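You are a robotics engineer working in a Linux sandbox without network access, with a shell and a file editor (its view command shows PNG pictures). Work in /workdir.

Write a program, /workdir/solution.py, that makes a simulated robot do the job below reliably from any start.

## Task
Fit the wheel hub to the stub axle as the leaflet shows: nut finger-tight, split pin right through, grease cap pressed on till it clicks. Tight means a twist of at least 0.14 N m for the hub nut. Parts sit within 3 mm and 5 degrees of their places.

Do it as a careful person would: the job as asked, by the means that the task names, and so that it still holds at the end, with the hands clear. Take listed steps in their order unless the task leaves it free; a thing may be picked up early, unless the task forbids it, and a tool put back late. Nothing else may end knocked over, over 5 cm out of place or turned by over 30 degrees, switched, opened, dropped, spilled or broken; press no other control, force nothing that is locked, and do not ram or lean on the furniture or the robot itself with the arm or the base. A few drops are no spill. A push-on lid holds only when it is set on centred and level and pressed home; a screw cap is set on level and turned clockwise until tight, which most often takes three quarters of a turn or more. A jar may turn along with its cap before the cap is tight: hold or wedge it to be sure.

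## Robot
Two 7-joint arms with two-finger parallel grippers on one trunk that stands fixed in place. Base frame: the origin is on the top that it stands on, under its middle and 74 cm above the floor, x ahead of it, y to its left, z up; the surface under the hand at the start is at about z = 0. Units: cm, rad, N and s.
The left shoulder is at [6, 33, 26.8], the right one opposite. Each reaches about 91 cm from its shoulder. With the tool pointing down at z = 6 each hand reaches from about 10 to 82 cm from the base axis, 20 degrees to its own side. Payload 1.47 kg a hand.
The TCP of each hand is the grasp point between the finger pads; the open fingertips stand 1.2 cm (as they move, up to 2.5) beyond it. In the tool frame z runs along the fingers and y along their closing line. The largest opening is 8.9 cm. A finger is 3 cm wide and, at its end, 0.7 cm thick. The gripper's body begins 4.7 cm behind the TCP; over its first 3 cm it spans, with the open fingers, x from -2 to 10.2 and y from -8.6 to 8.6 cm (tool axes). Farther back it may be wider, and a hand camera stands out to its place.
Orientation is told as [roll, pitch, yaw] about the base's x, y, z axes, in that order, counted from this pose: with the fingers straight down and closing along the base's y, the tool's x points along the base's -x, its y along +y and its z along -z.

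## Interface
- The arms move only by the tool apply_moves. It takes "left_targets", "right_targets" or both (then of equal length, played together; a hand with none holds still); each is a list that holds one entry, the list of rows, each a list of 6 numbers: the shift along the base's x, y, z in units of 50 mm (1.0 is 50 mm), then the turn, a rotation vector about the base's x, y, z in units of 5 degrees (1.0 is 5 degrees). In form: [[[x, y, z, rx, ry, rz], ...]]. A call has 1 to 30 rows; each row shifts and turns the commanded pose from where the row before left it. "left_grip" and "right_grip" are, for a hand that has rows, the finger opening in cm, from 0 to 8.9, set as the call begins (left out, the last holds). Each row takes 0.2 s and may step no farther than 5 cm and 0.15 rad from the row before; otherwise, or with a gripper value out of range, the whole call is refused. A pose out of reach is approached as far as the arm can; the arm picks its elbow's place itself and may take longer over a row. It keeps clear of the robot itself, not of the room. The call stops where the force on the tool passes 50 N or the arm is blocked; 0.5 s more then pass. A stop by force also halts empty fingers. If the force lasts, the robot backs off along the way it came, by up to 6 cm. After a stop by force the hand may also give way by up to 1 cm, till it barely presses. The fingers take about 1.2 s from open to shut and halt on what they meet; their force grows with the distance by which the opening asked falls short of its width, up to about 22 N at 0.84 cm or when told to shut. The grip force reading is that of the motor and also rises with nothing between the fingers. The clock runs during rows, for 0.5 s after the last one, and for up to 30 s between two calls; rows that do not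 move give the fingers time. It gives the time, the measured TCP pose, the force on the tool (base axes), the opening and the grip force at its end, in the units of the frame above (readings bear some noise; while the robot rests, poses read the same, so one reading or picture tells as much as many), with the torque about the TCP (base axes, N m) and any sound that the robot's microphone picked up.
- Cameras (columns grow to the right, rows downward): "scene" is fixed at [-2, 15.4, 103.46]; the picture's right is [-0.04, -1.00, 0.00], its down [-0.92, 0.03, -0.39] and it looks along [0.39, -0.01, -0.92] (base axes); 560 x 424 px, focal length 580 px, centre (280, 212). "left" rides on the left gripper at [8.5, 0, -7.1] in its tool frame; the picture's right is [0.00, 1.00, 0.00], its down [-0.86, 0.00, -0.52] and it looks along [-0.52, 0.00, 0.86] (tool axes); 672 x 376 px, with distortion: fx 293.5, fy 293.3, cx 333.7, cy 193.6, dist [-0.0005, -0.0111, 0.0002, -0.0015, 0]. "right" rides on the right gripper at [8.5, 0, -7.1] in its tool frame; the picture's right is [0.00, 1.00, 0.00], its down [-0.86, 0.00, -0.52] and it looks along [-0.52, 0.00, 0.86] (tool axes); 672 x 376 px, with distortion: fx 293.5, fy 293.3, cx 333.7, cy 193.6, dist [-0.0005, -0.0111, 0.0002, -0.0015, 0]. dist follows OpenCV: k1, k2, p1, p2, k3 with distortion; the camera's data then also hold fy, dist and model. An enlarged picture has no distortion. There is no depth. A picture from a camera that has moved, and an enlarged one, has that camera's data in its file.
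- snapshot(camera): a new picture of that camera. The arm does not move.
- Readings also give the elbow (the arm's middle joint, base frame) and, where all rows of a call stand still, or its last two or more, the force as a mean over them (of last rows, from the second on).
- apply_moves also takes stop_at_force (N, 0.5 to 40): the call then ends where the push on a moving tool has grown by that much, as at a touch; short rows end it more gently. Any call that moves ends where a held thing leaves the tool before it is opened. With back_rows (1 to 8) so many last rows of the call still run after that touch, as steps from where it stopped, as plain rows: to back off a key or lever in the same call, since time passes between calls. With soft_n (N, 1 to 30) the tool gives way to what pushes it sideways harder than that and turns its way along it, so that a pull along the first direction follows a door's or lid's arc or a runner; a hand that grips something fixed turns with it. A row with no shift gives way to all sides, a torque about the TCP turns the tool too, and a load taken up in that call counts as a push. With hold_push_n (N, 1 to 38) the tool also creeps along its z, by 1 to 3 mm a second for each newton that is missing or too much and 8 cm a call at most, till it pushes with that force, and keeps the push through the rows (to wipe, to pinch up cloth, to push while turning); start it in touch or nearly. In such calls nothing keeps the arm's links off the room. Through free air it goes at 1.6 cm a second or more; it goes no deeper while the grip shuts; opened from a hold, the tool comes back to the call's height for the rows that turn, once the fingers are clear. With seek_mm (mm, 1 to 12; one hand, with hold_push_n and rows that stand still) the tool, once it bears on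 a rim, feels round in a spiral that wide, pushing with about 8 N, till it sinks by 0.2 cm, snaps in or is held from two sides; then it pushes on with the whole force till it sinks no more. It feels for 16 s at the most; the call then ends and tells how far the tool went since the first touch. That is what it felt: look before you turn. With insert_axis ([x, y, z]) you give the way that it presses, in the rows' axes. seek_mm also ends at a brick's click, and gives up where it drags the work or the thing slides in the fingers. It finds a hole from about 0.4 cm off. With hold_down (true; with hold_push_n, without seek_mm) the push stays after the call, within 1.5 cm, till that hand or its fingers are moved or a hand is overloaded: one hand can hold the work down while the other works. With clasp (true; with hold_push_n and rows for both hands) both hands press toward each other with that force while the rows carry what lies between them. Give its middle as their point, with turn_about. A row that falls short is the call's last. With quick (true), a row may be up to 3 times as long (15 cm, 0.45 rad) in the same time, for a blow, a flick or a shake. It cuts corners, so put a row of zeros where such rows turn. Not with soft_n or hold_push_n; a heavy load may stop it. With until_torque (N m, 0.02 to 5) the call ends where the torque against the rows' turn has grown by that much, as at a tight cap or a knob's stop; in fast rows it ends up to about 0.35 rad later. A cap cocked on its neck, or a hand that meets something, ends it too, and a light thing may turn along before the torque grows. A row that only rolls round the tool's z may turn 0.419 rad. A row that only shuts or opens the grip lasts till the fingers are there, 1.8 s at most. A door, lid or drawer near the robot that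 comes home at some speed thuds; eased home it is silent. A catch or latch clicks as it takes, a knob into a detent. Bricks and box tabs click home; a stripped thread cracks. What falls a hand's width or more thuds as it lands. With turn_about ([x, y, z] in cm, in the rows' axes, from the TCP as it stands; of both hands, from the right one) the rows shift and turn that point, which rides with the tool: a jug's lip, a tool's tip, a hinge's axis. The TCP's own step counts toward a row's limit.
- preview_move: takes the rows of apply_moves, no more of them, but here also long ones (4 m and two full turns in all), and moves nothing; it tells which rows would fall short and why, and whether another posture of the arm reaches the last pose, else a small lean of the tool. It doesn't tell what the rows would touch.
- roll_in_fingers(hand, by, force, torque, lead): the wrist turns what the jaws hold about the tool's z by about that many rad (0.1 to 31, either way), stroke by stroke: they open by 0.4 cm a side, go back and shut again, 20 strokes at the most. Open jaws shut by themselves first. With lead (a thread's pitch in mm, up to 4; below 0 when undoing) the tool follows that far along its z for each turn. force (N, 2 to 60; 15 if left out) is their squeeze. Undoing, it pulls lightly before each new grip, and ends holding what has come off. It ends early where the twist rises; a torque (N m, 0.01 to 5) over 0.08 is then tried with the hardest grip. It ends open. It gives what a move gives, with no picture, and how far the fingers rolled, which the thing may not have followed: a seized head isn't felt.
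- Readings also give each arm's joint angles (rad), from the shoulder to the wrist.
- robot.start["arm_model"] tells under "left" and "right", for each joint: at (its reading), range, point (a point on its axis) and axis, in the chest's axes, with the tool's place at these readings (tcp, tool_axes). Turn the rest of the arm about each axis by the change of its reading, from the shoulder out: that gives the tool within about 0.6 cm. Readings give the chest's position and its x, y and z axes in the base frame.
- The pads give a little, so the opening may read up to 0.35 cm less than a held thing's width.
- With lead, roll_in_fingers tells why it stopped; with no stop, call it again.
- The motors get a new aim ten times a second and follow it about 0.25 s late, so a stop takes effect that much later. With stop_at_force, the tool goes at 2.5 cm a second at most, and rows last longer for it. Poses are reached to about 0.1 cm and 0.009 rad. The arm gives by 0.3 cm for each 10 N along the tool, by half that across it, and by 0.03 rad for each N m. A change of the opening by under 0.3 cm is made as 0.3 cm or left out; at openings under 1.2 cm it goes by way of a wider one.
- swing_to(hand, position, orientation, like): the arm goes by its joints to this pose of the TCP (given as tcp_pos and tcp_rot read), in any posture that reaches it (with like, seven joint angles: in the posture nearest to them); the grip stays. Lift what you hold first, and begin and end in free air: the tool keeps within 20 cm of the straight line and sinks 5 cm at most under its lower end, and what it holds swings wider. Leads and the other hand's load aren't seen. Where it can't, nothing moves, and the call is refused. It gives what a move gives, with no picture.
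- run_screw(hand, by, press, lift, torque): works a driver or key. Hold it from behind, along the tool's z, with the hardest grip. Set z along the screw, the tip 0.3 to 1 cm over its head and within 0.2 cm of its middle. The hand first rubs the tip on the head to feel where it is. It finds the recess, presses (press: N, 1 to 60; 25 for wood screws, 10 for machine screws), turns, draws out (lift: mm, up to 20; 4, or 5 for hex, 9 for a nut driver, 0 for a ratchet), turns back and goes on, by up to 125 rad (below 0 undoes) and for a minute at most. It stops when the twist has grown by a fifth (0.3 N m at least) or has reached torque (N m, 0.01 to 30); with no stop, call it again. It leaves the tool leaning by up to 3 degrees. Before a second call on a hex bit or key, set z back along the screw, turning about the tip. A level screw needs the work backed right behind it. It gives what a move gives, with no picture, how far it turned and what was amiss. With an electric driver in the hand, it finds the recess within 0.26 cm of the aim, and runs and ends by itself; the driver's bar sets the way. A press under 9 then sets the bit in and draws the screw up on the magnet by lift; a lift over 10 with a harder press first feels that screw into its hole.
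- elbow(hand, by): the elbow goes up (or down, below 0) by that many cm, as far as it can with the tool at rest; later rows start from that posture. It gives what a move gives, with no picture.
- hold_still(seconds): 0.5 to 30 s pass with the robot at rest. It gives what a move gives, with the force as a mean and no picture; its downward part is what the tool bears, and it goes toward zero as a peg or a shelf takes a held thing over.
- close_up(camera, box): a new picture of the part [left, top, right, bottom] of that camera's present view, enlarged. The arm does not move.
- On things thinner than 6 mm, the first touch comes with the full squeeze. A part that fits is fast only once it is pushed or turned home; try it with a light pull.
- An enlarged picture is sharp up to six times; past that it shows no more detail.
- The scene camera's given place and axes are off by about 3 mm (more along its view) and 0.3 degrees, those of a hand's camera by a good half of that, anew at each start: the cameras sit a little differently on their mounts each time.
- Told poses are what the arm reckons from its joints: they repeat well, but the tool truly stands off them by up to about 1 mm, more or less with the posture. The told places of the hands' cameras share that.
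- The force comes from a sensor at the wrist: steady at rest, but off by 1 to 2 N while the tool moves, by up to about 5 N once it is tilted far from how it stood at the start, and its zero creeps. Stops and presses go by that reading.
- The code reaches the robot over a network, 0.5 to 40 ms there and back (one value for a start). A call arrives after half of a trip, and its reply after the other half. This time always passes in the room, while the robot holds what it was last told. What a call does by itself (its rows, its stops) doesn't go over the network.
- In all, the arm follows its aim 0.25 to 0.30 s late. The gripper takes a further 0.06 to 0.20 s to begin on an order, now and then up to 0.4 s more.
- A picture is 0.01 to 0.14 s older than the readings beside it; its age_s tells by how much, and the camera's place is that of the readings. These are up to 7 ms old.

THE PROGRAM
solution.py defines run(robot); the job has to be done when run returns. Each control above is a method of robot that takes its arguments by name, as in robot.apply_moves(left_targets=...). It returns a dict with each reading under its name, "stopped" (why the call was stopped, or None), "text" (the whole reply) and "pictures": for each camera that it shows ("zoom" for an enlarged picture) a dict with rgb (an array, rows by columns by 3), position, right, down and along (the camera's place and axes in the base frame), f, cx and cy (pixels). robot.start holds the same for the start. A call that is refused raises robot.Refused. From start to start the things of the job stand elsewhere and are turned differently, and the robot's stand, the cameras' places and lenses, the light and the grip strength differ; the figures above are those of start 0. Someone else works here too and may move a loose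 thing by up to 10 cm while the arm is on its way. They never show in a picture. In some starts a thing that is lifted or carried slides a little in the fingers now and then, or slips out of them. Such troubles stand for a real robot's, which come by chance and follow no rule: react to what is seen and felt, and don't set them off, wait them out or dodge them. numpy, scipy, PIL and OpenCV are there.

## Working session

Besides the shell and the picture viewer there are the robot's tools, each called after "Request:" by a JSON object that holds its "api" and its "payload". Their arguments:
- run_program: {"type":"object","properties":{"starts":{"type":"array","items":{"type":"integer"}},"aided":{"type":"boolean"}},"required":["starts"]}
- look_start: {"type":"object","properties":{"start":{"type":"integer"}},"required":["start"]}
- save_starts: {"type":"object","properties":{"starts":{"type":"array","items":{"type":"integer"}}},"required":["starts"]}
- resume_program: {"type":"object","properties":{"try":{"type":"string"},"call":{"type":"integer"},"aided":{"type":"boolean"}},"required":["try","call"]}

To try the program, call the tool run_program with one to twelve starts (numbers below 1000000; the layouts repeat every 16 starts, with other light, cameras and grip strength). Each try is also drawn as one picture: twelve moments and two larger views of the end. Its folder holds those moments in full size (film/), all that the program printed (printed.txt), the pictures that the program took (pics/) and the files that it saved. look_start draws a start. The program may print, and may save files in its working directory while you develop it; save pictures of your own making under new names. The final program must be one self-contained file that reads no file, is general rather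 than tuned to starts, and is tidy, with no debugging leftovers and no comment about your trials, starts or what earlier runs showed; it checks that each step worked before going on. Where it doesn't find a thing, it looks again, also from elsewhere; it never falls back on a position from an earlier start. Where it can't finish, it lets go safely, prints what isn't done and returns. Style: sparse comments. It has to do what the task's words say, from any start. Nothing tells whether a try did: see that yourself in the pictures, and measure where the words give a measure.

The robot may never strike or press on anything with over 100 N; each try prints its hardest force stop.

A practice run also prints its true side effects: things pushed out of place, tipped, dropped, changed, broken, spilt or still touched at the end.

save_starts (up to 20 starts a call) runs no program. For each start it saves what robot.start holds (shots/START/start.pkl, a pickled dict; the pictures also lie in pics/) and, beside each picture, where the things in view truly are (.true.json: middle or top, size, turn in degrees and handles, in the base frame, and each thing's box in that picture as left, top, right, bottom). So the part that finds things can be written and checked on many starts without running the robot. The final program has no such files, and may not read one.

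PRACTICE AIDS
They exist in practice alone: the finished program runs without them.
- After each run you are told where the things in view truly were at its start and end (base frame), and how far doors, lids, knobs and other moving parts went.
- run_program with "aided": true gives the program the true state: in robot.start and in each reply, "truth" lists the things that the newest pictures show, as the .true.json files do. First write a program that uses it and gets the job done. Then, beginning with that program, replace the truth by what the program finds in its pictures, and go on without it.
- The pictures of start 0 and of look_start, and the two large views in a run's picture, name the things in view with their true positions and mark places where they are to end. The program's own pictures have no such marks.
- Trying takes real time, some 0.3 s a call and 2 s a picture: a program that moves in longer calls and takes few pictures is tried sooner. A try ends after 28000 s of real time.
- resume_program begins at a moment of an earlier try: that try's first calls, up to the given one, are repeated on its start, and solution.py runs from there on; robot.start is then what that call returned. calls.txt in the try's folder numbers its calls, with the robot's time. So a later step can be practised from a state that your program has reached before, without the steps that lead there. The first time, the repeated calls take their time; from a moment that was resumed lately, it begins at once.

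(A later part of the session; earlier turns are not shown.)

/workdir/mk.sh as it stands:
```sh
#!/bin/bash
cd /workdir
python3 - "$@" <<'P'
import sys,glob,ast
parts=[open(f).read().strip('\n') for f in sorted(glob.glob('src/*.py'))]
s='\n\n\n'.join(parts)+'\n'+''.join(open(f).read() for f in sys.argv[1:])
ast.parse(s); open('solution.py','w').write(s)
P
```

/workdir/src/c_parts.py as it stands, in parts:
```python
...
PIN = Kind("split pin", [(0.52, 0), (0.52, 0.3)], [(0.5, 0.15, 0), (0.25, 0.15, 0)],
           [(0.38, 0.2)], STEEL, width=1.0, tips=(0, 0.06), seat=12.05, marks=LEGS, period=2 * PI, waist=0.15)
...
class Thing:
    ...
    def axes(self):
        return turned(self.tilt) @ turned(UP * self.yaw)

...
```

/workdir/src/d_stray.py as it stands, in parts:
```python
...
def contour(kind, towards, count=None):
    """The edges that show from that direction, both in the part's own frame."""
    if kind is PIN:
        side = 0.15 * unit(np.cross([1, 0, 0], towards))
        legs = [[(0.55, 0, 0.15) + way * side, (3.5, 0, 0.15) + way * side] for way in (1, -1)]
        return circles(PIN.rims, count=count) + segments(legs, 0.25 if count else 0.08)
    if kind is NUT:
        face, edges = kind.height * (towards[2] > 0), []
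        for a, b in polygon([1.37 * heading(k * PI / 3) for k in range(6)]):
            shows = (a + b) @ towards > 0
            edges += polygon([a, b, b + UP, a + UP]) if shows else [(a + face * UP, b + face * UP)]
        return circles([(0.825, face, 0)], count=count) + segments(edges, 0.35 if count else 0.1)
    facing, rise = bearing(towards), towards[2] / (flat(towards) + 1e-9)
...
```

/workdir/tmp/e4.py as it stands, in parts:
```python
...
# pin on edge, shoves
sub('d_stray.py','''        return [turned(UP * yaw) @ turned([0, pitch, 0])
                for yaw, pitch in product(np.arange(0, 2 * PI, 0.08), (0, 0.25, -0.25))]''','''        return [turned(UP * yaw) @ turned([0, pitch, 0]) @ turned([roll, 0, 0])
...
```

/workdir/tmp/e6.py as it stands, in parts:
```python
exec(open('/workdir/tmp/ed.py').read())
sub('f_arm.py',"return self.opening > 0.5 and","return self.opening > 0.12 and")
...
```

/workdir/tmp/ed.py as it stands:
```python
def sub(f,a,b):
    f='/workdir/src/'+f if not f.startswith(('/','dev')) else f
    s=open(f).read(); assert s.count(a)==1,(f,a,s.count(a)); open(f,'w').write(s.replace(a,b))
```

```bash
cd /workdir && python3 - <<'E'
exec(open('tmp/ed.py').read())
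sub('d_stray.py','''        if kind is PIN:
            quality *= np.interp(abs(axes[2, 2]), [0.4, 0.8], [0.7, 1])  # with its eye on edge it looks like any straight rim
''','''        if kind is PIN:  # with its eye on edge it looks like any straight rim
            quality *= np.interp(abs(axes[2, 2]), [0.4, 0.8], [0.7, 1])
''')
E
./mk.sh dev/log.py; awk 'length>125{print FILENAME": "FNR": "length}' src/*.py
```

```text
(no output)
```

Request:
{"api": "run_program", "payload": {"starts": [137,138,139,140,141,142,143,144,145,146,147,148], "aided": true}}

```text
start 137: the program ran to its end; ended at 564 s after 393 calls; force stops 0; side effects: none; picture: runs/069_start137/film.png
truly, at the start (base frame, cm): brown grease seal middle [34.9, 4.3, 0.4], turned 55.0 degrees; large taper bearing middle [22.2, -32.1, 0.8], turned -173.0 degrees; black bearing spacer middle [12.2, -4.9, 1.1], turned 98.0 degrees; wheel hub middle [25.9, -16.5, 2.7], turned -117.0 degrees; small taper bearing middle [38.8, -13.9, 0.7], turned 120.0 degrees; thrust washer middle [28.6, -48.0, 1.5], turned -83.0 degrees; slotted nut lock middle [46.7, -21.7, 0.9], turned 75.0 degrees; split pin middle [29.4, -54.1, 1.5], turned -83.0 degrees; orange centring ring middle [26.4, -69.3, 0.5], turned -119.0 degrees; hub nut middle [17.5, -39.2, 0.5], turned -50.0 degrees; grease cap middle [37.3, -35.9, 1.9], turned -126.0 degrees; ribbed parts rest middle [29.0, -51.3, 0.7], turned -83.0 degrees
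truly, at the end (base frame, cm): brown grease seal middle [35.0, -27.0, 4.6], turned 21.0 degrees; large taper bearing middle [35.0, -27.0, 5.8], turned 150.0 degrees; black bearing spacer middle [35.0, -27.0, 7.6], turned 39.0 degrees; wheel hub middle [35.0, -27.0, 7.8], turned -178.0 degrees; small taper bearing middle [35.0, -27.0, 9.5], turned 91.0 degrees; thrust washer middle [35.0, -27.0, 10.4], turned -25.0 degrees; split pin middle [35.0, -26.7, 12.2], turned -90.0 degrees; orange centring ring middle [35.0, -27.0, 8.6], turned -59.0 degrees; hub nut middle [35.0, -27.0, 11.2], turned 0.0 degrees; grease cap middle [35.0, -27.0, 11.6], turned -36.0 degrees

start 138: the program ran to its end; ended at 559 s after 371 calls; force stops 0; side effects: none; picture: runs/069_start138/film.png
truly, at the start (base frame, cm): brown grease seal middle [9.9, 9.3, 0.4], turned 87.0 degrees; large taper bearing middle [19.2, -23.9, 0.8], turned -95.0 degrees; black bearing spacer middle [16.3, -13.0, 1.1], turned -49.0 degrees; wheel hub middle [21.5, 1.5, 2.7], turned 74.0 degrees; small taper bearing middle [21.1, 19.9, 0.7], turned -66.0 degrees; thrust washer middle [53.2, -28.7, 1.5], turned -75.0 degrees; slotted nut lock middle [23.4, -34.4, 0.9], turned 36.0 degrees; split pin middle [54.7, -34.7, 1.5], turned -75.0 degrees; orange centring ring middle [48.6, -48.4, 0.5], turned 129.0 degrees; hub nut middle [34.9, -21.6, 0.5], turned 110.0 degrees; grease cap middle [44.9, -19.7, 1.9], turned 90.0 degrees; leaflet middle [52.8, 0.4, 13.3], turned -43.0 degrees; ribbed parts rest middle [54.0, -31.9, 0.7], turned -75.0 degrees
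truly, at the end (base frame, cm): brown grease seal middle [29.7, -15.6, 4.6], turned 52.0 degrees; large taper bearing middle [29.7, -15.6, 5.8], turned -154.0 degrees; black bearing spacer middle [29.7, -15.6, 7.6], turned -119.0 degrees; wheel hub middle [29.7, -15.6, 7.8], turned 47.0 degrees; small taper bearing middle [29.7, -15.6, 9.5], turned 20.0 degrees; thrust washer middle [29.7, -15.5, 10.4], turned 19.0 degrees; slotted nut lock middle [29.7, -15.5, 11.9], turned 75.0 degrees; split pin middle [29.7, -15.6, 12.2], turned -45.0 degrees; orange centring ring middle [29.6, -15.6, 8.6], turned -163.0 degrees; hub nut middle [29.7, -15.6, 11.2], turned 165.0 degrees; grease cap middle [29.7, -15.6, 11.6], turned 114.0 degrees

start 139: the program ran to its end; ended at 1093 s after 647 calls; force stops 0; side effects: none; picture: runs/069_start139/film.png
truly, at the start (base frame, cm): brown grease seal middle [38.0, -34.2, 0.4], turned -36.0 degrees; large taper bearing middle [31.3, 14.5, 0.8], turned 39.0 degrees; wheel hub middle [32.1, -4.1, 2.7], turned -68.0 degrees; small taper bearing middle [16.5, 18.8, 0.7], turned 46.0 degrees; thrust washer middle [54.5, -36.6, 1.5], turned -25.0 degrees; slotted nut lock middle [49.2, -9.7, 0.9], turned -99.0 degrees; split pin middle [60.1, -39.2, 1.5], turned -25.0 degrees; orange centring ring middle [42.1, -49.8, 0.5], turned -176.0 degrees; hub nut middle [29.4, -31.0, 0.5], turned -9.0 degrees; grease cap middle [45.5, -29.3, 1.9], turned 14.0 degrees; ribbed parts rest middle [57.5, -38.0, 0.7], turned -25.0 degrees; leaflet middle [61.9, 1.9, 13.3], turned -42.0 degrees
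truly, at the end (base frame, cm): brown grease seal middle [36.8, -15.6, 4.6], turned -40.0 degrees; large taper bearing middle [36.7, -15.6, 5.8], turned -11.0 degrees; black bearing spacer middle [36.8, -15.6, 7.6], turned -23.0 degrees; wheel hub middle [36.7, -15.6, 7.8], turned -43.0 degrees; small taper bearing middle [36.7, -15.6, 9.5], turned 107.0 degrees; thrust washer middle [36.8, -15.6, 10.4], turned -161.0 degrees; slotted nut lock middle [36.8, -15.6, 11.9], turned 135.0 degrees; orange centring ring middle [36.7, -15.6, 8.6], turned -107.0 degrees; hub nut middle [36.8, -15.6, 11.2], turned 45.0 degrees; grease cap middle [36.7, -15.6, 11.6], turned 76.0 degrees
TROUBLE 110.7 a part slipped out of the fingers
TROUBLE 317.5 a part slipped out of the fingers
TROUBLE 452.6 a part slipped out of the fingers
TROUBLE 694.6 a part slipped out of the fingers
TROUBLE 792.7 a part slipped out of the fingers
TROUBLE 835.2 the fingers missed the part
TROUBLE 1015.6 a part slipped out of the fingers

start 140: the program ran to its end; ended at 707 s after 430 calls; force stops 0; side effects: none; picture: runs/069_start140/film.png
truly, at the start (base frame, cm): brown grease seal middle [14.7, -6.4, 0.4], turned -11.0 degrees; large taper bearing middle [42.5, 7.7, 0.8], turned -37.0 degrees; black bearing spacer middle [19.4, -17.9, 1.1], turned -1.0 degrees; wheel hub middle [40.9, -11.0, 2.7], turned -163.0 degrees; small taper bearing middle [6.8, -20.9, 0.7], turned 69.0 degrees; thrust washer middle [42.6, -48.3, 1.5], turned -98.0 degrees; split pin middle [41.8, -54.4, 1.5], turned -98.0 degrees; orange centring ring middle [21.1, -28.2, 0.5], turned -53.0 degrees; hub nut middle [31.1, -37.7, 0.5], turned 123.0 degrees; grease cap middle [42.0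, -37.8, 1.9], turned 174.0 degrees; ribbed parts rest middle [42.2, -51.5, 0.7], turned -98.0 degrees; leaflet middle [63.1, -29.9, 13.3], turned -81.0 degrees
truly, at the end (base frame, cm): brown grease seal middle [35.0, -27.0, 4.6], turned -68.0 degrees; large taper bearing middle [35.0, -27.0, 5.8], turned -49.0 degrees; black bearing spacer middle [35.0, -27.0, 7.6], turned -36.0 degrees; wheel hub middle [35.0, -27.0, 7.8], turned 92.0 degrees; thrust washer middle [34.9, -27.0, 10.4], turned -23.0 degrees; slotted nut lock middle [35.0, -27.0, 11.9], turned -29.0 degrees; split pin middle [35.1, -26.8, 12.2], turned -90.0 degrees; orange centring ring middle [35.0, -27.0, 8.6], turned -103.0 degrees; hub nut middle [35.0, -27.0, 11.2], turned -120.0 degrees; grease cap middle [35.0, -27.0, 11.6], turned -85.0 degrees
TROUBLE 225.9 the fingers missed the small bearing
TROUBLE 240.8 the right arm was held up on its way
TROUBLE 246.6 the right arm was held up on its way
TROUBLE 256.9 the right arm was held up on its way
TROUBLE 261.7 the right arm was held up on its way
TROUBLE 282.0 the right arm was held up on its way
TROUBLE 294.7 the right arm was held up on its way
TROUBLE 305.1 the right arm was held up on its way
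TROUBLE 311.0 the right arm was held up on its way
TROUBLE 336.6 the right arm was held up on its way
TROUBLE 349.4 the right arm was held up on its way
TROUBLE 358.9 the right arm was held up on its way
TROUBLE 364.9 the right arm was held up on its way

start 141: the program ran to its end; ended at 631 s after 405 calls; force stops 0; side effects: none; picture: runs/069_start141/film.png
truly, at the start (base frame, cm): brown grease seal middle [14.7, -14.1, 0.4], turned -85.0 degrees; large taper bearing middle [23.7, -24.7, 0.8], turned 64.0 degrees; black bearing spacer middle [17.2, 12.5, 1.1], turned -51.0 degrees; wheel hub middle [23.0, 2.7, 2.7], turned 59.0 degrees; small taper bearing middle [8.2, 4.2, 0.7], turned 36.0 degrees; thrust washer middle [46.6, -32.1, 1.5], turned -72.0 degrees; slotted nut lock middle [29.4, -19.8, 0.9], turned 3.0 degrees; split pin middle [48.5, -38.0, 1.5], turned -72.0 degrees; orange centring ring middle [62.2, -28.0, 0.5], turned 29.0 degrees; hub nut middle [35.1, -22.6, 0.5], turned -109.0 degrees; grease cap middle [44.9, -12.7, 1.9], turned 86.0 degrees; ribbed parts rest middle [47.6, -35.3, 0.7], turned -72.0 degrees; leaflet middle [56.9, 4.1, 13.3], turned -55.0 degrees
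truly, at the end (base frame, cm): brown grease seal middle [29.7, -8.5, 4.6], turned -120.0 degrees; large taper bearing middle [29.7, -8.5, 5.8], turned 13.0 degrees; black bearing spacer middle [29.7, -8.5, 7.6], turned 14.0 degrees; wheel hub middle [29.7, -8.5, 7.8], turned 46.0 degrees; thrust washer middle [29.7, -8.5, 10.4], turned 21.0 degrees; slotted nut lock middle [29.7, -8.5, 11.9], turned 134.0 degrees; split pin middle [29.6, -8.4, 12.2], turned -45.0 degrees; orange centring ring middle [29.7, -8.6, 8.6], turned 61.0 degrees; hub nut middle [29.7, -8.5, 11.2], turned -15.0 degrees; grease cap middle [29.7, -8.5, 11.6], turned 100.0 degrees

start 142: the program ran to its end; ended at 1301 s after 757 calls; force stops 0; side effects: none; picture: runs/069_start142/film.png
truly, at the start (base frame, cm): brown grease seal middle [21.5, 26.3, 0.4], turned -40.0 degrees; large taper bearing middle [67.8, 35.9, 0.8], turned 151.0 degrees; black bearing spacer middle [45.2, 34.3, 1.1], turned -121.0 degrees; wheel hub middle [53.0, 27.4, 2.7], turned 133.0 degrees; small taper bearing middle [25.9, 46.2, 0.7], turned 32.0 degrees; thrust washer middle [20.2, 12.2, 1.5], turned -139.0 degrees; slotted nut lock middle [39.4, 14.4, 0.9], turned -54.0 degrees; orange centring ring middle [19.5, -19.7, 0.5], turned 62.0 degrees; grease cap middle [32.8, 8.3, 1.9], turned -87.0 degrees; leaflet middle [55.0, 3.2, 13.3], turned -133.0 degrees; ribbed parts rest middle [17.7, 10.0, 0.7], turned -139.0 degrees
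truly, at the end (base frame, cm): brown grease seal middle [33.9, 19.8, 4.6], turned -15.0 degrees; wheel hub middle [34.0, 19.9, 7.8], turned 47.0 degrees; small taper bearing middle [34.0, 19.8, 9.5], turned 26.0 degrees; thrust washer middle [33.9, 19.8, 10.4], turned -66.0 degrees; slotted nut lock middle [33.9, 19.9, 11.9], turned -14.0 degrees; split pin middle [34.0, 19.9, 12.2], turned -134.0 degrees; orange centring ring middle [34.0, 19.9, 8.6], turned 7.0 degrees; hub nut middle [33.9, 19.8, 11.2], turned -165.0 degrees; grease cap middle [34.0, 19.9, 11.6], turned -52.0 degrees
TROUBLE 447.5 a part slipped out of the fingers
TROUBLE 651.7 a part slipped out of the fingers
TROUBLE 705.8 a part slipped out of the fingers
TROUBLE 776.0 a part slipped out of the fingers
TROUBLE 898.0 a part slipped out of the fingers
TROUBLE 954.7 the fingers missed the thrust washer

start 143: the program ran to its end; ended at 661 s after 414 calls; force stops 0; side effects: none; picture: runs/069_start143/film.png
truly, at the start (base frame, cm): brown grease seal middle [23.4, -19.8, 0.4], turned 163.0 degrees; large taper bearing middle [31.5, -1.8, 0.8], turned 69.0 degrees; black bearing spacer middle [3.4, 13.4, 1.1], turned -46.0 degrees; wheel hub middle [20.8, 4.6, 2.7], turned -60.0 degrees; small taper bearing middle [32.3, -24.9, 0.7], turned -74.0 degrees; thrust washer middle [53.9, -25.0, 1.5], turned -59.0 degrees; slotted nut lock middle [43.5, -31.4, 0.9], turned 25.0 degrees; split pin middle [57.1, -30.3, 1.5], turned -59.0 degrees; orange centring ring middle [68.6, -36.8, 0.5], turned -178.0 degrees; hub nut middle [42.4, -24.8, 0.5], turned 58.0 degrees; grease cap middle [46.3, -14.5, 1.9], turned 61.0 degrees; leaflet middle [51.9, 4.3, 13.3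], turned -51.0 degrees; ribbed parts rest middle [55.6, -27.9, 0.7], turned -59.0 degrees
truly, at the end (base frame, cm): brown grease seal middle [33.3, -12.0, 4.6], turned 140.0 degrees; large taper bearing middle [33.2, -12.0, 5.8], turned 142.0 degrees; wheel hub middle [33.2, -12.1, 7.8], turned -47.0 degrees; small taper bearing middle [33.2, -12.0, 9.5], turned 37.0 degrees; thrust washer middle [33.2, -12.0, 10.4], turned 17.0 degrees; slotted nut lock middle [33.2, -12.0, 11.9], turned 75.0 degrees; orange centring ring middle [33.2, -12.1, 8.6], turned -92.0 degrees; hub nut middle [33.2, -12.0, 11.2], turned 165.0 degrees; grease cap middle [33.2, -12.1, 11.6], turned 131.0 degrees
TROUBLE 502.9 a part slipped out of the fingers
TROUBLE 551.3 a part slipped out of the fingers

start 144: the program ran to its end; ended at 571 s after 391 calls; force stops 0; side effects: none; picture: runs/069_start144/film.png
truly, at the start (base frame, cm): brown grease seal middle [30.3, 34.1, 0.4], turned -131.0 degrees; large taper bearing middle [57.2, 23.4, 0.8], turned 108.0 degrees; black bearing spacer middle [37.2, 23.3, 1.1], turned 34.0 degrees; wheel hub middle [47.9, 13.7, 2.7], turned 133.0 degrees; small taper bearing middle [46.4, 41.8, 0.7], turned -117.0 degrees; thrust washer middle [30.2, -6.7, 1.5], turned -117.0 degrees; slotted nut lock middle [18.1, 12.1, 0.9], turned 91.0 degrees; split pin middle [27.4, -12.2, 1.5], turned -117.0 degrees; orange centring ring middle [12.4, 19.0, 0.5], turned -136.0 degrees; hub nut middle [12.6, 6.0, 0.5], turned -91.0 degrees; grease cap middle [26.4, 5.5, 1.9], turned -73.0 degrees; leaflet middle [60.0, -0.7, 13.3], turned -140.0 degrees; ribbed parts rest middle [28.7, -9.6, 0.7], turned -117.0 degrees
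truly, at the end (base frame, cm): brown grease seal middle [33.9, 12.8, 4.6], turned -166.0 degrees; large taper bearing middle [33.9, 12.7, 5.8], turned -32.0 degrees; black bearing spacer middle [33.9, 12.7, 7.6], turned -44.0 degrees; wheel hub middle [33.9, 12.7, 7.8], turned 132.0 degrees; small taper bearing middle [33.9, 12.7, 9.5], turned -175.0 degrees; thrust washer middle [33.9, 12.8, 10.4], turned -71.0 degrees; slotted nut lock middle [33.9, 12.7, 11.9], turned 105.0 degrees; split pin middle [34.0, 12.8, 12.2], turned -134.0 degrees; orange centring ring middle [33.9, 12.7, 8.6], turned -115.0 degrees; grease cap middle [33.9, 12.7, 11.6], turned -7.0 degrees
TROUBLE 116.8 a part slipped out of the fingers
TROUBLE 238.6 a part slipped out of the fingers

start 145: the program ran to its end; ended at 678 s after 437 calls; force stops 0; side effects: none; picture: runs/069_start145/film.png
truly, at the start (base frame, cm): brown grease seal middle [10.9, -18.9, 0.4], turned 91.0 degrees; large taper bearing middle [25.4, 5.6, 0.8], turned 139.0 degrees; black bearing spacer middle [26.6, -24.0, 1.1], turned -148.0 degrees; wheel hub middle [28.7, -8.5, 2.7], turned -29.0 degrees; small taper bearing middle [19.6, -29.3, 0.7], turned 65.0 degrees; thrust washer middle [55.1, -36.1, 1.5], turned -13.0 degrees; slotted nut lock middle [45.3, -50.9, 0.9], turned 125.0 degrees; split pin middle [61.2, -37.5, 1.5], turned -13.0 degrees; orange centring ring middle [39.3, -38.3, 0.5], turned -68.0 degrees; hub nut middle [35.3, -49.0, 0.5], turned 42.0 degrees; grease cap middle [42.5, -13.0, 1.9], turned -44.0 degrees; leaflet middle [56.7, -4.3, 13.3], turned -43.0 degrees; ribbed parts rest middle [58.3, -36.8, 0.7], turned -13.0 degrees
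truly, at the end (base frame, cm): brown grease seal middle [33.2, -19.1, 4.6], turned 14.0 degrees; large taper bearing middle [33.2, -19.1, 5.8], turned -172.0 degrees; black bearing spacer middle [33.2, -19.1, 7.6], turned 17.0 degrees; wheel hub middle [33.2, -19.1, 7.8], turned 46.0 degrees; small taper bearing middle [33.2, -19.1, 9.5], turned 121.0 degrees; thrust washer middle [33.2, -19.1, 10.4], turned 36.0 degrees; slotted nut lock middle [33.3, -19.1, 11.9], turned -164.0 degrees; orange centring ring middle [33.2, -19.1, 8.6], turned -11.0 degrees; hub nut middle [33.2, -19.1, 11.2], turned 105.0 degrees; grease cap middle [33.2, -19.1, 11.6], turned 16.0 degrees
TROUBLE 156.2 the fingers missed the grease seal

start 146: the program ran to its end; ended at 1801 s after 962 calls; force stops 0; side effects: none; picture: runs/069_start146/film.png
truly, at the start (base frame, cm): brown grease seal middle [28.4, 16.0, 0.4], turned 12.0 degrees; large taper bearing middle [17.5, -20.6, 0.8], turned -170.0 degrees; black bearing spacer middle [21.1, -13.2, 1.1], turned -130.0 degrees; wheel hub middle [42.2, -8.3, 2.7], turned 63.0 degrees; small taper bearing middle [24.1, 6.3, 0.7], turned -98.0 degrees; thrust washer middle [31.2, -54.2, 1.5], turned -120.0 degrees; slotted nut lock middle [42.2, -44.5, 0.9], turned 127.0 degrees; split pin middle [28.1, -59.5, 1.5], turned -120.0 degrees; orange centring ring middle [45.5, -52.2, 0.5], turned -73.0 degrees; hub nut middle [21.3, -29.2, 0.5], turned 98.0 degrees; grease cap middle [34.0, -44.3, 1.9], turned 136.0 degrees; ribbed parts rest middle [29.5, -57.0, 0.7], turned -120.0 degrees; leaflet middle [62.6, -29.1, 13.3], turned -94.0 degrees
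truly, at the end (base frame, cm): brown grease seal middle [35.0, -27.0, 4.6], turned -37.0 degrees; wheel hub middle [34.9, -27.0, 7.8], turned 2.0 degrees; small taper bearing middle [35.0, -27.0, 9.5], turned 160.0 degrees; thrust washer middle [34.9, -27.0, 10.4], turned -26.0 degrees; slotted nut lock middle [35.0, -27.0, 11.9], turned -148.0 degrees; split pin middle [34.2, -30.1, 9.7], turned -77.0 degrees; orange centring ring middle [45.5, -52.2, 0.5], turned -73.0 degrees; grease cap middle [34.0, -44.3, 1.9], turned 136.0 degrees; leaflet middle [62.6, -29.1, 13.3], turned -94.0 degrees
TROUBLE 147.1 the fingers missed the large bearing
TROUBLE 242.7 a part slipped out of the fingers
TROUBLE 358.7 the small bearing is not in the hand as it should be
TROUBLE 654.9 the split pin is not right through its hole
TROUBLE 1382.8 the fingers missed the part
CRASH RuntimeError('time cap')

start 147: the program ran to its end; ended at 713 s after 458 calls; force stops 0; side effects: none; picture: runs/069_start147/film.png
truly, at the start (base frame, cm): brown grease seal middle [14.5, 24.8, 0.4], turned -71.0 degrees; large taper bearing middle [37.4, 47.8, 0.8], turned 4.0 degrees; black bearing spacer middle [30.0, 44.7, 1.1], turned 105.0 degrees; wheel hub middle [29.5, 33.2, 2.7], turned -29.0 degrees; small taper bearing middle [19.7, 61.1, 0.7], turned -19.0 degrees; thrust washer middle [22.0, 3.4, 1.5], turned -118.0 degrees; slotted nut lock middle [11.5, -4.0, 0.9], turned -28.0 degrees; split pin middle [19.0, -2.0, 1.5], turned -118.0 degrees; orange centring ring middle [25.1, -12.9, 0.5], turned 69.0 degrees; grease cap middle [20.3, 13.5, 1.9], turned -40.0 degrees; leaflet middle [52.9, 17.7, 13.3], turned -100.0 degrees; ribbed parts rest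 middle [20.4, 0.5, 0.7], turned -118.0 degrees
truly, at the end (base frame, cm): brown grease seal middle [25.0, 23.0, 4.6], turned -116.0 degrees; large taper bearing middle [25.0, 23.0, 5.8], turned -56.0 degrees; black bearing spacer middle [25.0, 23.0, 7.6], turned 70.0 degrees; wheel hub middle [25.0, 22.9, 7.8], turned -88.0 degrees; small taper bearing middle [25.0, 23.0, 9.5], turned -80.0 degrees; thrust washer middle [24.9, 23.0, 10.4], turned -25.0 degrees; split pin middle [25.0, 23.1, 12.2], turned -90.0 degrees; orange centring ring middle [25.0, 22.9, 8.6], turned 134.0 degrees; hub nut middle [25.0, 23.0, 11.2], turned 0.0 degrees; grease cap middle [25.0, 22.9, 11.6], turned 50.0 degrees
TROUBLE 251.1 the fingers missed the bearing spacer

start 148: the program ran to its end; ended at 598 s after 407 calls; force stops 0; side effects: none; picture: runs/069_start148/film.png
truly, at the start (base frame, cm): brown grease seal middle [21.5, -21.1, 0.4], turned -90.0 degrees; large taper bearing middle [18.7, -1.3, 0.8], turned -144.0 degrees; black bearing spacer middle [17.5, -10.9, 1.1], turned -33.0 degrees; wheel hub middle [33.2, -4.7, 2.7], turned 96.0 degrees; small taper bearing middle [14.2, 13.0, 0.7], turned 156.0 degrees; thrust washer middle [58.4, -31.8, 1.5], turned -52.0 degrees; slotted nut lock middle [42.3, -43.3, 0.9], turned 137.0 degrees; split pin middle [62.2, -36.7, 1.5], turned -52.0 degrees; orange centring ring middle [74.3, -28.6, 0.5], turned 37.0 degrees; hub nut middle [42.0, -36.3, 0.5], turned -85.0 degrees; grease cap middle [33.7, -28.4, 1.9], turned -53.0 degrees; leaflet middle [58.0, 4.6, 13.3], turned -50.0 degrees; ribbed parts rest middle [60.4, -34.4, 0.7], turned -52.0 degrees
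truly, at the end (base frame, cm): brown grease seal middle [36.7, -15.6, 4.6], turned 172.0 degrees; large taper bearing middle [36.8, -15.6, 5.8], turned 143.0 degrees; black bearing spacer middle [36.8, -15.6, 7.6], turned -63.0 degrees; wheel hub middle [36.7, -15.6, 7.8], turned 47.0 degrees; small taper bearing middle [36.8, -15.6, 9.5], turned 147.0 degrees; thrust washer middle [36.7, -15.6, 10.4], turned 18.0 degrees; slotted nut lock middle [36.7, -15.6, 11.9], turned -165.0 degrees; orange centring ring middle [36.7, -15.6, 8.6], turned 76.0 degrees; hub nut middle [36.8, -15.6, 11.2], turned -15.0 degrees; grease cap middle [36.7, -15.6, 11.6], turned -32.0 degrees
```

```bash
cd /workdir && n=$(grep -n "state split pin" runs/069_start146/log.txt | cut -d: -f1); tail -n +$n runs/069_start146/log.txt | sed -e 's/  */ /g' | cut -c1-240 | head -70; grep -h measure_pin runs/069*/log.txt | sed -e 's/  */ /g' | cut -c1-200
```

```text
 610.4 state split pin #391
 610.4 plan_grasp -> <right turn 0 lean 0 shift 1.25> 
 617.6 approach -> <split pin [ 27.22 -60.92 1.3 ] 59.2 q0.78> <right turn 0 lean 0 shift 1.25> #395 TRUE [28.1, -59.5, 1.5] z[1.3, 1.6] yaw -120.0 tilt 0
 621.7 #398 apply_moves [26.63, -62.11, 3.77] F [0.2, 0.1, 0.4] ['stopped in row 10 (right hand): touch']
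 627.9 pick -> <hold [-1.31 0. 2.53] pitch -0.3 yaw -0.2> p[ 26.56 -62.08 10.79] F[ 0. -0.1 0.3] Mz-0.01 o0.96 g28.2
 632.8 measure_pin -> <hold [-1.31 0. 2.53] pitch -14.6 yaw -9.0> #405 o0.92 g27.5 was [-1.31 0. 2.53] TRUE [35.3, -30.9, 19.3] z[19.1, 19.5] yaw -103.0 tilt 1
 634.0 measure_pin -> <hold [-1.31 0. 2.53] pitch -40.7 yaw 3.3> #407 o0.92 g28.0 was [-1.31 0. 2.53] TRUE [35.1, -31.0, 19.8] z[19.1, 20.4] yaw -94.0 tilt 13
 635.4 measure_pin -> <hold [-1.31 0. 2.53] pitch -40.7 yaw 7.0> #409 o0.92 g27.6 was [-1.31 0. 2.53] TRUE [35.2, -31.5, 20.3] z[18.9, 21.8] yaw -106.0 tilt 39
 638.0 axle_in -> [ 34.98 -27.06 -0.05] from [ 34.98 -27.06 -0.05]
 649.0 insert_pin -> None p[ 34.61 -31.15 18.98] F[-0.3 0.1 0.1] Mz-0.03 o1.92 g0.0
 654.9 axle_in -> [ 34.96 -27.08 -0.05] from [ 34.98 -27.06 -0.05]
 654.9 pin_in_hole -> None 0.50 #422A0.08[ 34.78 -29.16 12. ]t1 B0.10[ 35.21 -29.01 12. ]t15TRUE [34.2, -30.1, 9.7] z[8.1, 11.4] yaw -77.0 tilt 49
 654.9 TROUBLE in fit_pin : the split pin is not right through its hole p[ 34.89 -27.1 18.96] F[-0.3 -0.1 0.2] Mz-0.01 o6.0 g0.0
 656.7 put_back -> None #423
 656.7 axle_in -> [ 34.98 -27.09 -0.05] from [ 34.98 -27.06 -0.05]
 656.7 pin_in_hole -> None -0.20 #424A0.09[ 34.78 -29.17 12. ]t0 B0.10[ 34.68 -25.89 12. ]t0TRUE [34.2, -30.1, 9.7] z[8.1, 11.4] yaw -77.0 tilt 49
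 680.2 fit_stray -> <split pin [ 29.15 -28.91 0.68] -94.4 q0.24 t99> #438 n3 at [ 30.48 -27.03 6. ] span 4.5
 711.9 fit_stray -> <split pin [ 30.48 -32.8 0.37] -5.4 q0.22 t98> #447 n3 at [ 34.95 -31.56 6. ] span 4.5
 742.5 fit_stray -> <split pin [ 32.75 -20.95 0.94] -11.7 q0.23 t88> #456 n3 at [ 35.01 -22.56 6. ] span 4.5
 770.1 fit_stray -> <split pin [ 40.92 -30.36 2.65] 79.3 q0.34 t95> #465 n3 at [ 39.48 -27.09 6. ] span 4.5
 799.7 fit_stray -> <split pin [ 29.55 -56.73 1. ] 0.0 q0.00> #474 n3 at [ 29.55 -56.73 1. ] span 6.2
 928.6 fit_stray -> <split pin [ 48.75 -22.12 1. ] 0.0 q0.00> #546 n3 at [ 48.75 -22.12 1. ] span 2.2
 989.8 #587 apply_moves [35.01, -26.99, 15.43] F [0.1, 0.5, 0.8] ['stopped in row 11 (left hand): touch']
 993.9 calibrate -> None left [ 34.98 -27.02 -0.02] 89.6 [-0.06 -0.03 0.1 -0.07 0.02 0.03]
1039.1 fit_stray -> <split pin [ 41.02 -21.49 0.49] -92.0 q0.43 t7> #614 n3 at [ 48.95 -16.84 1. ] span 7.9
1039.1 track_down -> <split pin [ 41.02 -21.49 0.49] -92.0 q0.43 t7> #614 TRUE [34.2, -30.1, 9.7] z[8.1, 11.4] yaw -77.0 tilt 49
1039.1 plan_snatch -> None 
1039.1 plan_shove -> <left [ 39.9 -20.29 3.42] [ 30. -28.65] w0.0 [ 2.75 -4.76]> 
1070.9 #619 apply_moves [40.03, -20.35, 3.32] F [0.3, 0.7, 0.4] ['stopped in row 7 (left hand): touch']
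1073.5 #621 apply_moves [40.06, -20.4, 3.37] F [0.6, 0.3, 0.7] ['stopped in row 3 (left hand): touch']
1077.5 shove -> [ 43.71 -27.81 0.5 ] #623p[ 42.65 -18.24 9.6 ] F[ 0.3 -0.1 -0.2] Mz-0.04 o0.0 g23.2
1110.7 fit_stray -> <split pin [ 41.02 -28. 0.32] -96.8 q0.26 t80> #640 n3 at [ 39.48 -27.04 6. ] span 4.5
1140.4 fit_stray -> <split pin [ 37.5 -21.95 7.83] 164.2 q0.11 t92> #652 n3 at [ 35.01 -22.52 6. ] span 4.5
1175.0 fit_stray -> <split pin [ 29.17 -23.76 0.54] -94.0 q0.25 t88> #662 n3 at [ 30.48 -26.99 6. ] span 4.5
1236.2 fit_stray -> <split pin [ 41.07 -21.2 0.68] -81.0 q0.37 t22> #695 n3 at [ 48.98 -16.14 1. ] span 7.8
1353.8 track_down -> <split pin [ 41.07 -21.2 0.68] -81.0 q0.37 t22> #760 TRUE [34.2, -30.1, 9.7] z[8.1, 11.4] yaw -77.0 tilt 49
1353.8 plan_snatch -> <right [ 41.49 -20.59 3.75] [-96.63 0. ] w1.0 [0. 0.]> 
1376.5 #766 apply_moves [41.51, -20.6, 3.78] F [0.0, 0.3, 0.7] ['stopped in row 7 (right hand): touch']
1382.8 TROUBLE in seize : the fingers missed the part p[ 41.45 -20.62 10.75] F[-0.1 0.1 -0.2] Mz-0.01 o2.28 g0.1
1384.6 put_back -> None #771
1407.9 fit_stray -> <split pin [ 41.62 -25.42 6.52] -95.4 q0.31 t85> #784 n3 at [ 39.48 -27.04 6. ] span 4.5
1435.1 fit_stray -> <split pin [ 35.32 -21.21 1.02] 173.0 q0.22 t92> #793 n3 at [ 35.01 -22.52 6. ] span 4.5
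1465.9 fit_stray -> <split pin [ 30.54 -32.78 0.48] -7.8 q0.21 t98> #802 n3 at [ 34.96 -31.52 6. ] span 4.5
1498.1 fit_stray -> <split pin [ 29.13 -24.53 1.04] -93.9 q0.21 t99> #811 n3 at [ 30.48 -26.99 6. ] span 4.5
1551.4 fit_stray -> <split pin [ 29.34 -56.48 1. ] 0.0 q0.00> #829 n3 at [ 29.34 -56.48 1. ] span 6.4
1663.7 fit_stray -> <split pin [ 48.8 -22.07 1. ] 0.0 q0.00> #894 n3 at [ 48.8 -22.07 1. ] span 2.0
1744.3 fit_stray -> <split pin [ 40.9 -21.44 0.27] -69.4 q0.19 t18> #940 n3 at [ 49.15 -16.9 1. ] span 7.6
1801.0 CRASH tion.py", line 2347, in g
 try: r=f(*a,**k)
 ~^^^^^^^^
 File "solution.py", line 1129, in travel
 if arm.at(position, axes, 0.07) or arm.move(position, axes) and arm.trim():
 ~~~~~~~~^^^^^^^^^^^^^^^^
 File "solution.py", line 945, in move
 return self.play(steps_between(self.aim, self.aim_axes, *end, step), grip, **options)
 ~~~~~~~~~^^^^^^^^^^^^^^^^^^^^^^^^^^^^^^^^^^^^^^^^^^^^^^^^^^^^^^^^^^^^^^^^^^^^^
 File "solution.py", line 920, in play
 self.readings = self.robot.apply_moves(**{f"{self.side}_targets": [rows]}, **options)
 ^^^^^^^^^^^^^^^^^^^^^^
 File "solution.py", line 2443, in tg
 if JOB[0] and JOB[0].arm.readings.get('time_s',0)>CAP_S[0]: raise RuntimeError('time cap')
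 ^^^^^^^^^^^^^^^^^^^^^^^^^^^^^^
RuntimeError: time cap

 459.0 measure_pin -> <hold [-1.25 0. 2.53] pitch -0.1 yaw -0.4> #320 o0.95 g27.6 was [-1.25 0. 2.53] TRUE [35.0, -30.9, 19.4] z[19.2, 19.6] yaw -90.0 tilt 0
 453.4 measure_pin -> <hold [-1.25 0. 2.5 ] pitch 0.1 yaw 1.5> #289 o0.97 g28.1 was [-1.25 0. 2.5 ] TRUE [32.4, -18.3, 19.4] z[19.2, 19.6] yaw -43.0 tilt 0
 454.2 measure_pin -> <hold [-1.25 0. 2.5 ] pitch 0.1 yaw 1.5> #291 o0.97 g27.8 was [-1.25 0. 2.5 ] TRUE [32.5, -18.3, 19.4] z[19.2, 19.5] yaw -45.0 tilt 0
 937.6 measure_pin -> <hold [-1.2 -0. 2.55] pitch 8.6 yaw -2.5> #546 o0.96 g22.3 was [-1.2 -0. 2.55] TRUE [39.5, -18.2, 19.4] z[19.3, 19.6] yaw -47.0 tilt 180
 938.5 measure_pin -> <hold [-1.2 -0. 2.55] pitch 8.6 yaw -2.5> #548 o0.96 g21.8 was [-1.2 -0. 2.55] TRUE [39.5, -18.3, 19.4] z[19.2, 19.6] yaw -45.0 tilt 180
 616.8 measure_pin -> <hold [-1.24 0. 2.52] pitch 0.1 yaw 0.8> #369 o0.96 g28.1 was [-1.24 0. 2.52] TRUE [35.0, -31.0, 19.4] z[19.2, 19.5] yaw -89.0 tilt 0
 516.5 measure_pin -> <hold [-1.27 0. 2.53] pitch 0.0 yaw 1.0> #323 o0.96 g27.8 was [-1.27 0. 2.53] TRUE [32.4, -11.3, 19.4] z[19.2, 19.5] yaw -44.0 tilt 1
1196.7 measure_pin -> <hold [1.2 0. 2.54] pitch 0.0 yaw -179.5> #682 o0.96 g28.1 was [1.2 0. 2.54] TRUE [31.1, 17.0, 19.4] z[19.2, 19.5] yaw -134.0 tilt 1
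 466.9 measure_pin -> <hold [-1.27 -0. 2.52] pitch -0.1 yaw -9.6> #299 o0.97 g28.3 was [-1.27 -0. 2.52] TRUE [36.2, -14.8, 19.3] z[19.1, 19.5] yaw -53.0 tilt 1
 467.9 measure_pin -> <hold [-1.27 -0. 2.52] pitch -0.1 yaw -8.4> #301 o0.97 g27.8 was [-1.27 -0. 2.52] TRUE [35.9, -15.0, 19.3] z[19.1, 19.5] yaw -43.0 tilt 1
 469.2 measure_pin -> <hold [-1.29 0. 2.53] pitch 0.2 yaw -1.8> #314 o0.96 g27.7 was [-1.29 0. 2.53] TRUE [31.1, 10.0, 19.3] z[19.1, 19.5] yaw -136.0 tilt 1
 576.4 measure_pin -> <hold [-1.3 0. 2.5] pitch 0.2 yaw 1.5> #364 o0.96 g26.9 was [-1.3 0. 2.5] TRUE [35.9, -21.9, 19.4] z[19.2, 19.5] yaw -44.0 tilt 0
 632.8 measure_pin -> <hold [-1.31 0. 2.53] pitch -14.6 yaw -9.0> #405 o0.92 g27.5 was [-1.31 0. 2.53] TRUE [35.3, -30.9, 19.3] z[19.1, 19.5] yaw -103.0 tilt 1
 634.0 measure_pin -> <hold [-1.31 0. 2.53] pitch -40.7 yaw 3.3> #407 o0.92 g28.0 was [-1.31 0. 2.53] TRUE [35.1, -31.0, 19.8] z[19.1, 20.4] yaw -94.0 tilt 13
 635.4 measure_pin -> <hold [-1.31 0. 2.53] pitch -40.7 yaw 7.0> #409 o0.92 g27.6 was [-1.31 0. 2.53] TRUE [35.2, -31.5, 20.3] z[18.9, 21.8] yaw -106.0 tilt 39
 625.9 measure_pin -> <hold [-1.28 0. 2.53] pitch -0.1 yaw -1.5> #399 o0.96 g27.6 was [-1.28 0. 2.53] TRUE [25.0, 19.0, 19.3] z[19.1, 19.5] yaw -91.0 tilt 1
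 506.4 measure_pin -> <hold [-1.33 0. 2.52] pitch 0.0 yaw 0.3> #338 o0.96 g27.4 was [-1.33 0. 2.52] TRUE [39.4, -18.3, 19.4] z[19.3, 19.6] yaw -45.0 tilt 0
```

```bash
cd /workdir && dev/lg 069_start140 200 420 220
```

```text
 202.3 #136 [35.06,-27.01,10.75] F [0.0,0.3,-9.2] ['st 1: touch']
 203.3 lower foot [0.02 0.02 5.06] p[35.06 -27.01 10.75] F[0. 0.3 -9.2] Mz0.01 o5.19 g28.0
 206.2 axle_in -> [34.98 -27.03 -0.01] from [34.99 -27.02 -0.01]
 206.2 on_axle -> <wheel hub [35.09 -27.02 5.1] 3.3 q0.74> True #139 A0.16[34.84 -27.05 6.68]t8 B0.74[35.09 -27.02 5.1]t0 TRUE [35.0,-27.0,7.8] z[5.1,10.5] yaw 92.0 tilt 0
 206.2 fit ======== wheel hub #139
 206.2 state small bearing #139
 206.2 plan_grasp -> <right turn 265 lean 0.4 shift -0.4> 
 215.3 approach -> <small bearing [6.83 -20.87 -0.] -0.0 q0.88> <right turn 265 lean 0.4 shift -0.4> #144 TRUE [6.8,-20.9,0.7] z[0.0,1.4] yaw 69.0 tilt 0
 225.9 TROUBLE in pick : the fingers missed the small bearing p[7.1 -17.56 9.64] F[0.5 0.4 -0.8] Mz-0.03 o5.16 g0.1
 227.7 put_back #152
 240.8 tight way gap -1.4 start 2.1 right [4. -14.36 19.] -> [6.77 -9.72 19.]
 240.8 TROUBLE in travel : the right arm was held up on its way p[4. -14.4 18.96] F[0. 0.3 -0.1] Mz0.0 o8.87 g0.0
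 246.6 fit_stray -> <small bearing [5.33 -11.95 -0.1] 52.2 q0.70 t1> #164 n2 at [5.32 -12. 1.] span 2.7
 246.6 track_down -> <small bearing [5.33 -11.95 -0.1] 52.2 q0.70 t1> #164 TRUE [5.4,-11.9,0.7] z[0.0,1.4] yaw 73.0 tilt 0
 246.6 plan_grasp -> <right turn 235 lean 0.1 shift 0> 
 246.6 plan_grasp -> <right turn 235 lean 0.1 shift 0> 
 246.6 tight way gap -2.1 start 1.4 right [3. -10.62 19.] -> [5.9 -11.22 9.96]
 246.6 TROUBLE in travel : the right arm was held up on its way p[3.02 -10.6 19.03] F[-0.3 0.3 -0.4] Mz0.0 o8.87 g0.0
 256.9 put_back #165
 256.9 plan_grasp -> <right turn 230 lean 0 shift 0> 
 256.9 tight way gap -1.9 start 1.4 right [3. -10.62 19.] -> [5.36 -11.99 9.86]
 256.9 TROUBLE in travel : the right arm was held up on its way p[3.02 -10.61 19.02] F[0.2 0.1 -0.5] Mz0.0 o8.87 g0.0
 261.7 put_back #166
 261.7 plan_grasp -> <right turn 65 lean -0.12 shift 0> 
 261.7 tight way gap -0.9 start 1.4 right [3. -10.62 19.] -> [5.83 -10.97 9.97]
 261.7 TROUBLE in travel : the right arm was held up on its way p[3.02 -10.61 19.02] F[0. 0. -0.3] Mz0.0 o8.87 g0.1
 266.5 put_back #167
 266.5 plan_grasp -> <right turn 335 lean 0 shift 0> 
 272.3 approach -> <small bearing [5.35 -11.93 0.04] -0.0 q0.87> <right turn 335 lean 0 shift 0> #171 TRUE [5.4,-11.9,0.7] z[0.0,1.4] yaw 73.0 tilt 0
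 282.0 pick -> <hold [-0.01 -0. 2.95] pitch 0.0 yaw -0.0> p[5.37 -11.81 10.06] F[0.1 0.2 -0.8] Mz0.01 o4.03 g27.1
 282.0 tight way gap -0.0 start 3.0 right [5.35 -11.93 9.9] -> [34.99 -27.03 16.75]
 282.0 TROUBLE in travel : the right arm was held up on its way p[5.37 -11.81 10.06] F[0.1 0.2 -0.8] Mz0.01 o4.03 g27.1
 286.9 #182 [5.31,-12.01,2.99] F [0.1,-0.1,0.6] ['st 24: touch']
 294.7 put_back #184
 294.7 tight way gap -0.4 start 3.0 right [5.35 -11.93 9.99] -> [9.82 -13.9 27.]
 294.7 TROUBLE in travel : the right arm was held up on its way p[5.34 -12.02 9.99] F[0.1 0.4 0.6] Mz0.0 o5.25 g0.0
 305.1 tight way gap -1.4 start 2.2 right [4.06 -14.27 19.] -> [6.84 -9.64 19.]
 305.1 TROUBLE in travel : the right arm was held up on its way p[4.05 -14.31 19.01] F[-0.2 -0.1 0.1] Mz0.0 o8.87 g0.0
 311.0 fit_stray -> <small bearing [5.33 -12.02 -0.06] -163.7 q0.67> #196 n2 at [5.38 -11.91 1.] span 2.7
 311.0 track_down -> <small bearing [5.33 -12.02 -0.06] -163.7 q0.67> #196 TRUE [5.3,-12.0,0.7] z[0.0,1.4] yaw 73.0 tilt 0
 311.0 plan_grasp -> <right turn 235 lean 0.1 shift 0> 
 311.0 plan_grasp -> <right turn 195 lean 0 shift 0> 
 311.0 tight way gap -1.9 start 1.3 right [3.06 -10.52 19.] -> [5.34 -12.01 9.85]
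 311.0 TROUBLE in travel : the right arm was held up on its way p[3.11 -10.48 19.] F[0.1 0. 0.1] Mz0.01 o8.87 g0.1
 321.4 put_back #197
 321.4 plan_grasp -> <right turn 340 lean 0.1 shift 0> 
 327.4 approach -> <small bearing [5.3 -12.01 0.] -0.0 q0.91> <right turn 340 lean 0.1 shift 0> #200 TRUE [5.3,-12.0,0.7] z[0.0,1.4] yaw 73.0 tilt 0
 336.6 pick -> <hold [0.08 -0. 3.05] pitch -5.7 yaw -0.1> p[4.5 -11.68 10.] F[0.6 -0.3 -0.6] Mz0.01 o4.09 g27.8
 336.6 tight way gap -0.3 start 2.1 right [4.42 -11.69 9.96] -> [35.21 -27.02 16.84]
 336.6 TROUBLE in travel : the right arm was held up on its way p[4.5 -11.68 10.] F[0.6 -0.3 -0.6] Mz0.01 o4.09 g27.8
 341.4 #211 [5.02,-11.89,3.07] F [0.5,-0.2,0.6] ['st 24: touch']
 349.4 put_back #213
 349.4 tight way gap -1.0 start 2.1 right [4.41 -11.68 10.04] -> [8.99 -13.44 27.]
 349.4 TROUBLE in travel : the right arm was held up on its way p[4.43 -11.75 10.02] F[0.1 0. -0.2] Mz0.0 o5.16 g0.1
 358.9 tight way gap -1.5 start 2.2 right [3.99 -14.28 19.] -> [6.76 -9.65 19.]
 358.9 TROUBLE in travel : the right arm was held up on its way p[4. -14.27 19.] F[0.2 0.2 0.4] Mz0.01 o8.84 g0.0
 364.9 fit_stray -> <small bearing [5.25 -11.97 -0.06] -2.9 q0.70 t1> #223 n2 at [5.3 -11.92 1.] span 2.7
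 364.9 track_down -> <small bearing [5.25 -11.97 -0.06] -2.9 q0.70 t1> #223 TRUE [5.3,-12.0,0.7] z[0.0,1.4] yaw 72.0 tilt 0
 364.9 plan_grasp -> <right turn 235 lean 0.1 shift 0> 
 364.9 plan_grasp -> <right turn 240 lean 0.2 shift 0> 
 364.9 tight way gap -2.4 start 1.3 right [2.99 -10.54 19.] -> [6.22 -10.37 9.97]
 364.9 TROUBLE in travel : the right arm was held up on its way p[2.99 -10.57 19.] F[0.3 0.1 0.1] Mz0.01 o8.84 g0.0
 378.0 put_back #224
 378.0 plan_grasp -> <right turn 10 lean 0 shift 0> 
 387.3 approach -> <small bearing [5.25 -11.98 0.03] -0.0 q0.92> <right turn 10 lean 0 shift 0> #227 TRUE [5.3,-12.0,0.7] z[0.0,1.4] yaw 72.0 tilt 0
 396.3 pick -> <hold [0.03 0. 2.93] pitch -0.1 yaw -0.1> p[5.24 -11.99 9.95] F[0.3 -0.2 -0.9] Mz-0.01 o4.09 g27.1
 405.6 measure_hold -> <hold [0.03 0.01 2.94] pitch -0.2 yaw -0.1> #237 A0.83[34.98 -27.02 13.77]t0 B0.82[34.94 -27.02 13.73]t0 o4.09 g27.2 was [0.03 0. 2.93] TRUE [34.9,-27.0,14.5] z[13.8,15.2] yaw -118.0 tilt 0
 410.4 lower foot [0.01 -0.01 10.04] p[34.98 -27.02 12.98] F[0.3 -0.4 -0.3] Mz0.01 o4.09 g27.0
 413.1 axle_in -> [34.97 -27.01 -0.01] from [34.99 -27.02 -0.01]
 413.1 on_axle -> <small bearing [35.03 -26.99 8.82] 0.0 q0.77> True #243 A0.50[34.81 -26.97 9.15]t12 B0.77[35.03 -26.99 8.82]t0 TRUE [35.0,-27.0,9.5] z[8.8,10.2] yaw -116.0 tilt 0
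 413.1 fit ======== small bearing #243
 413.1 state thrust washer #243
 413.1 plan_grasp -> <right turn 105 lean 0 shift 0> 
 417.6 approach -> <thrust washer [42.61 -48.3 1.34] -0.0 q0.88> <right turn 105 lean 0 shift 0> #246 TRUE [42.6,-48.3,1.5] z[1.3,1.8] yaw -98.0 tilt 0
```

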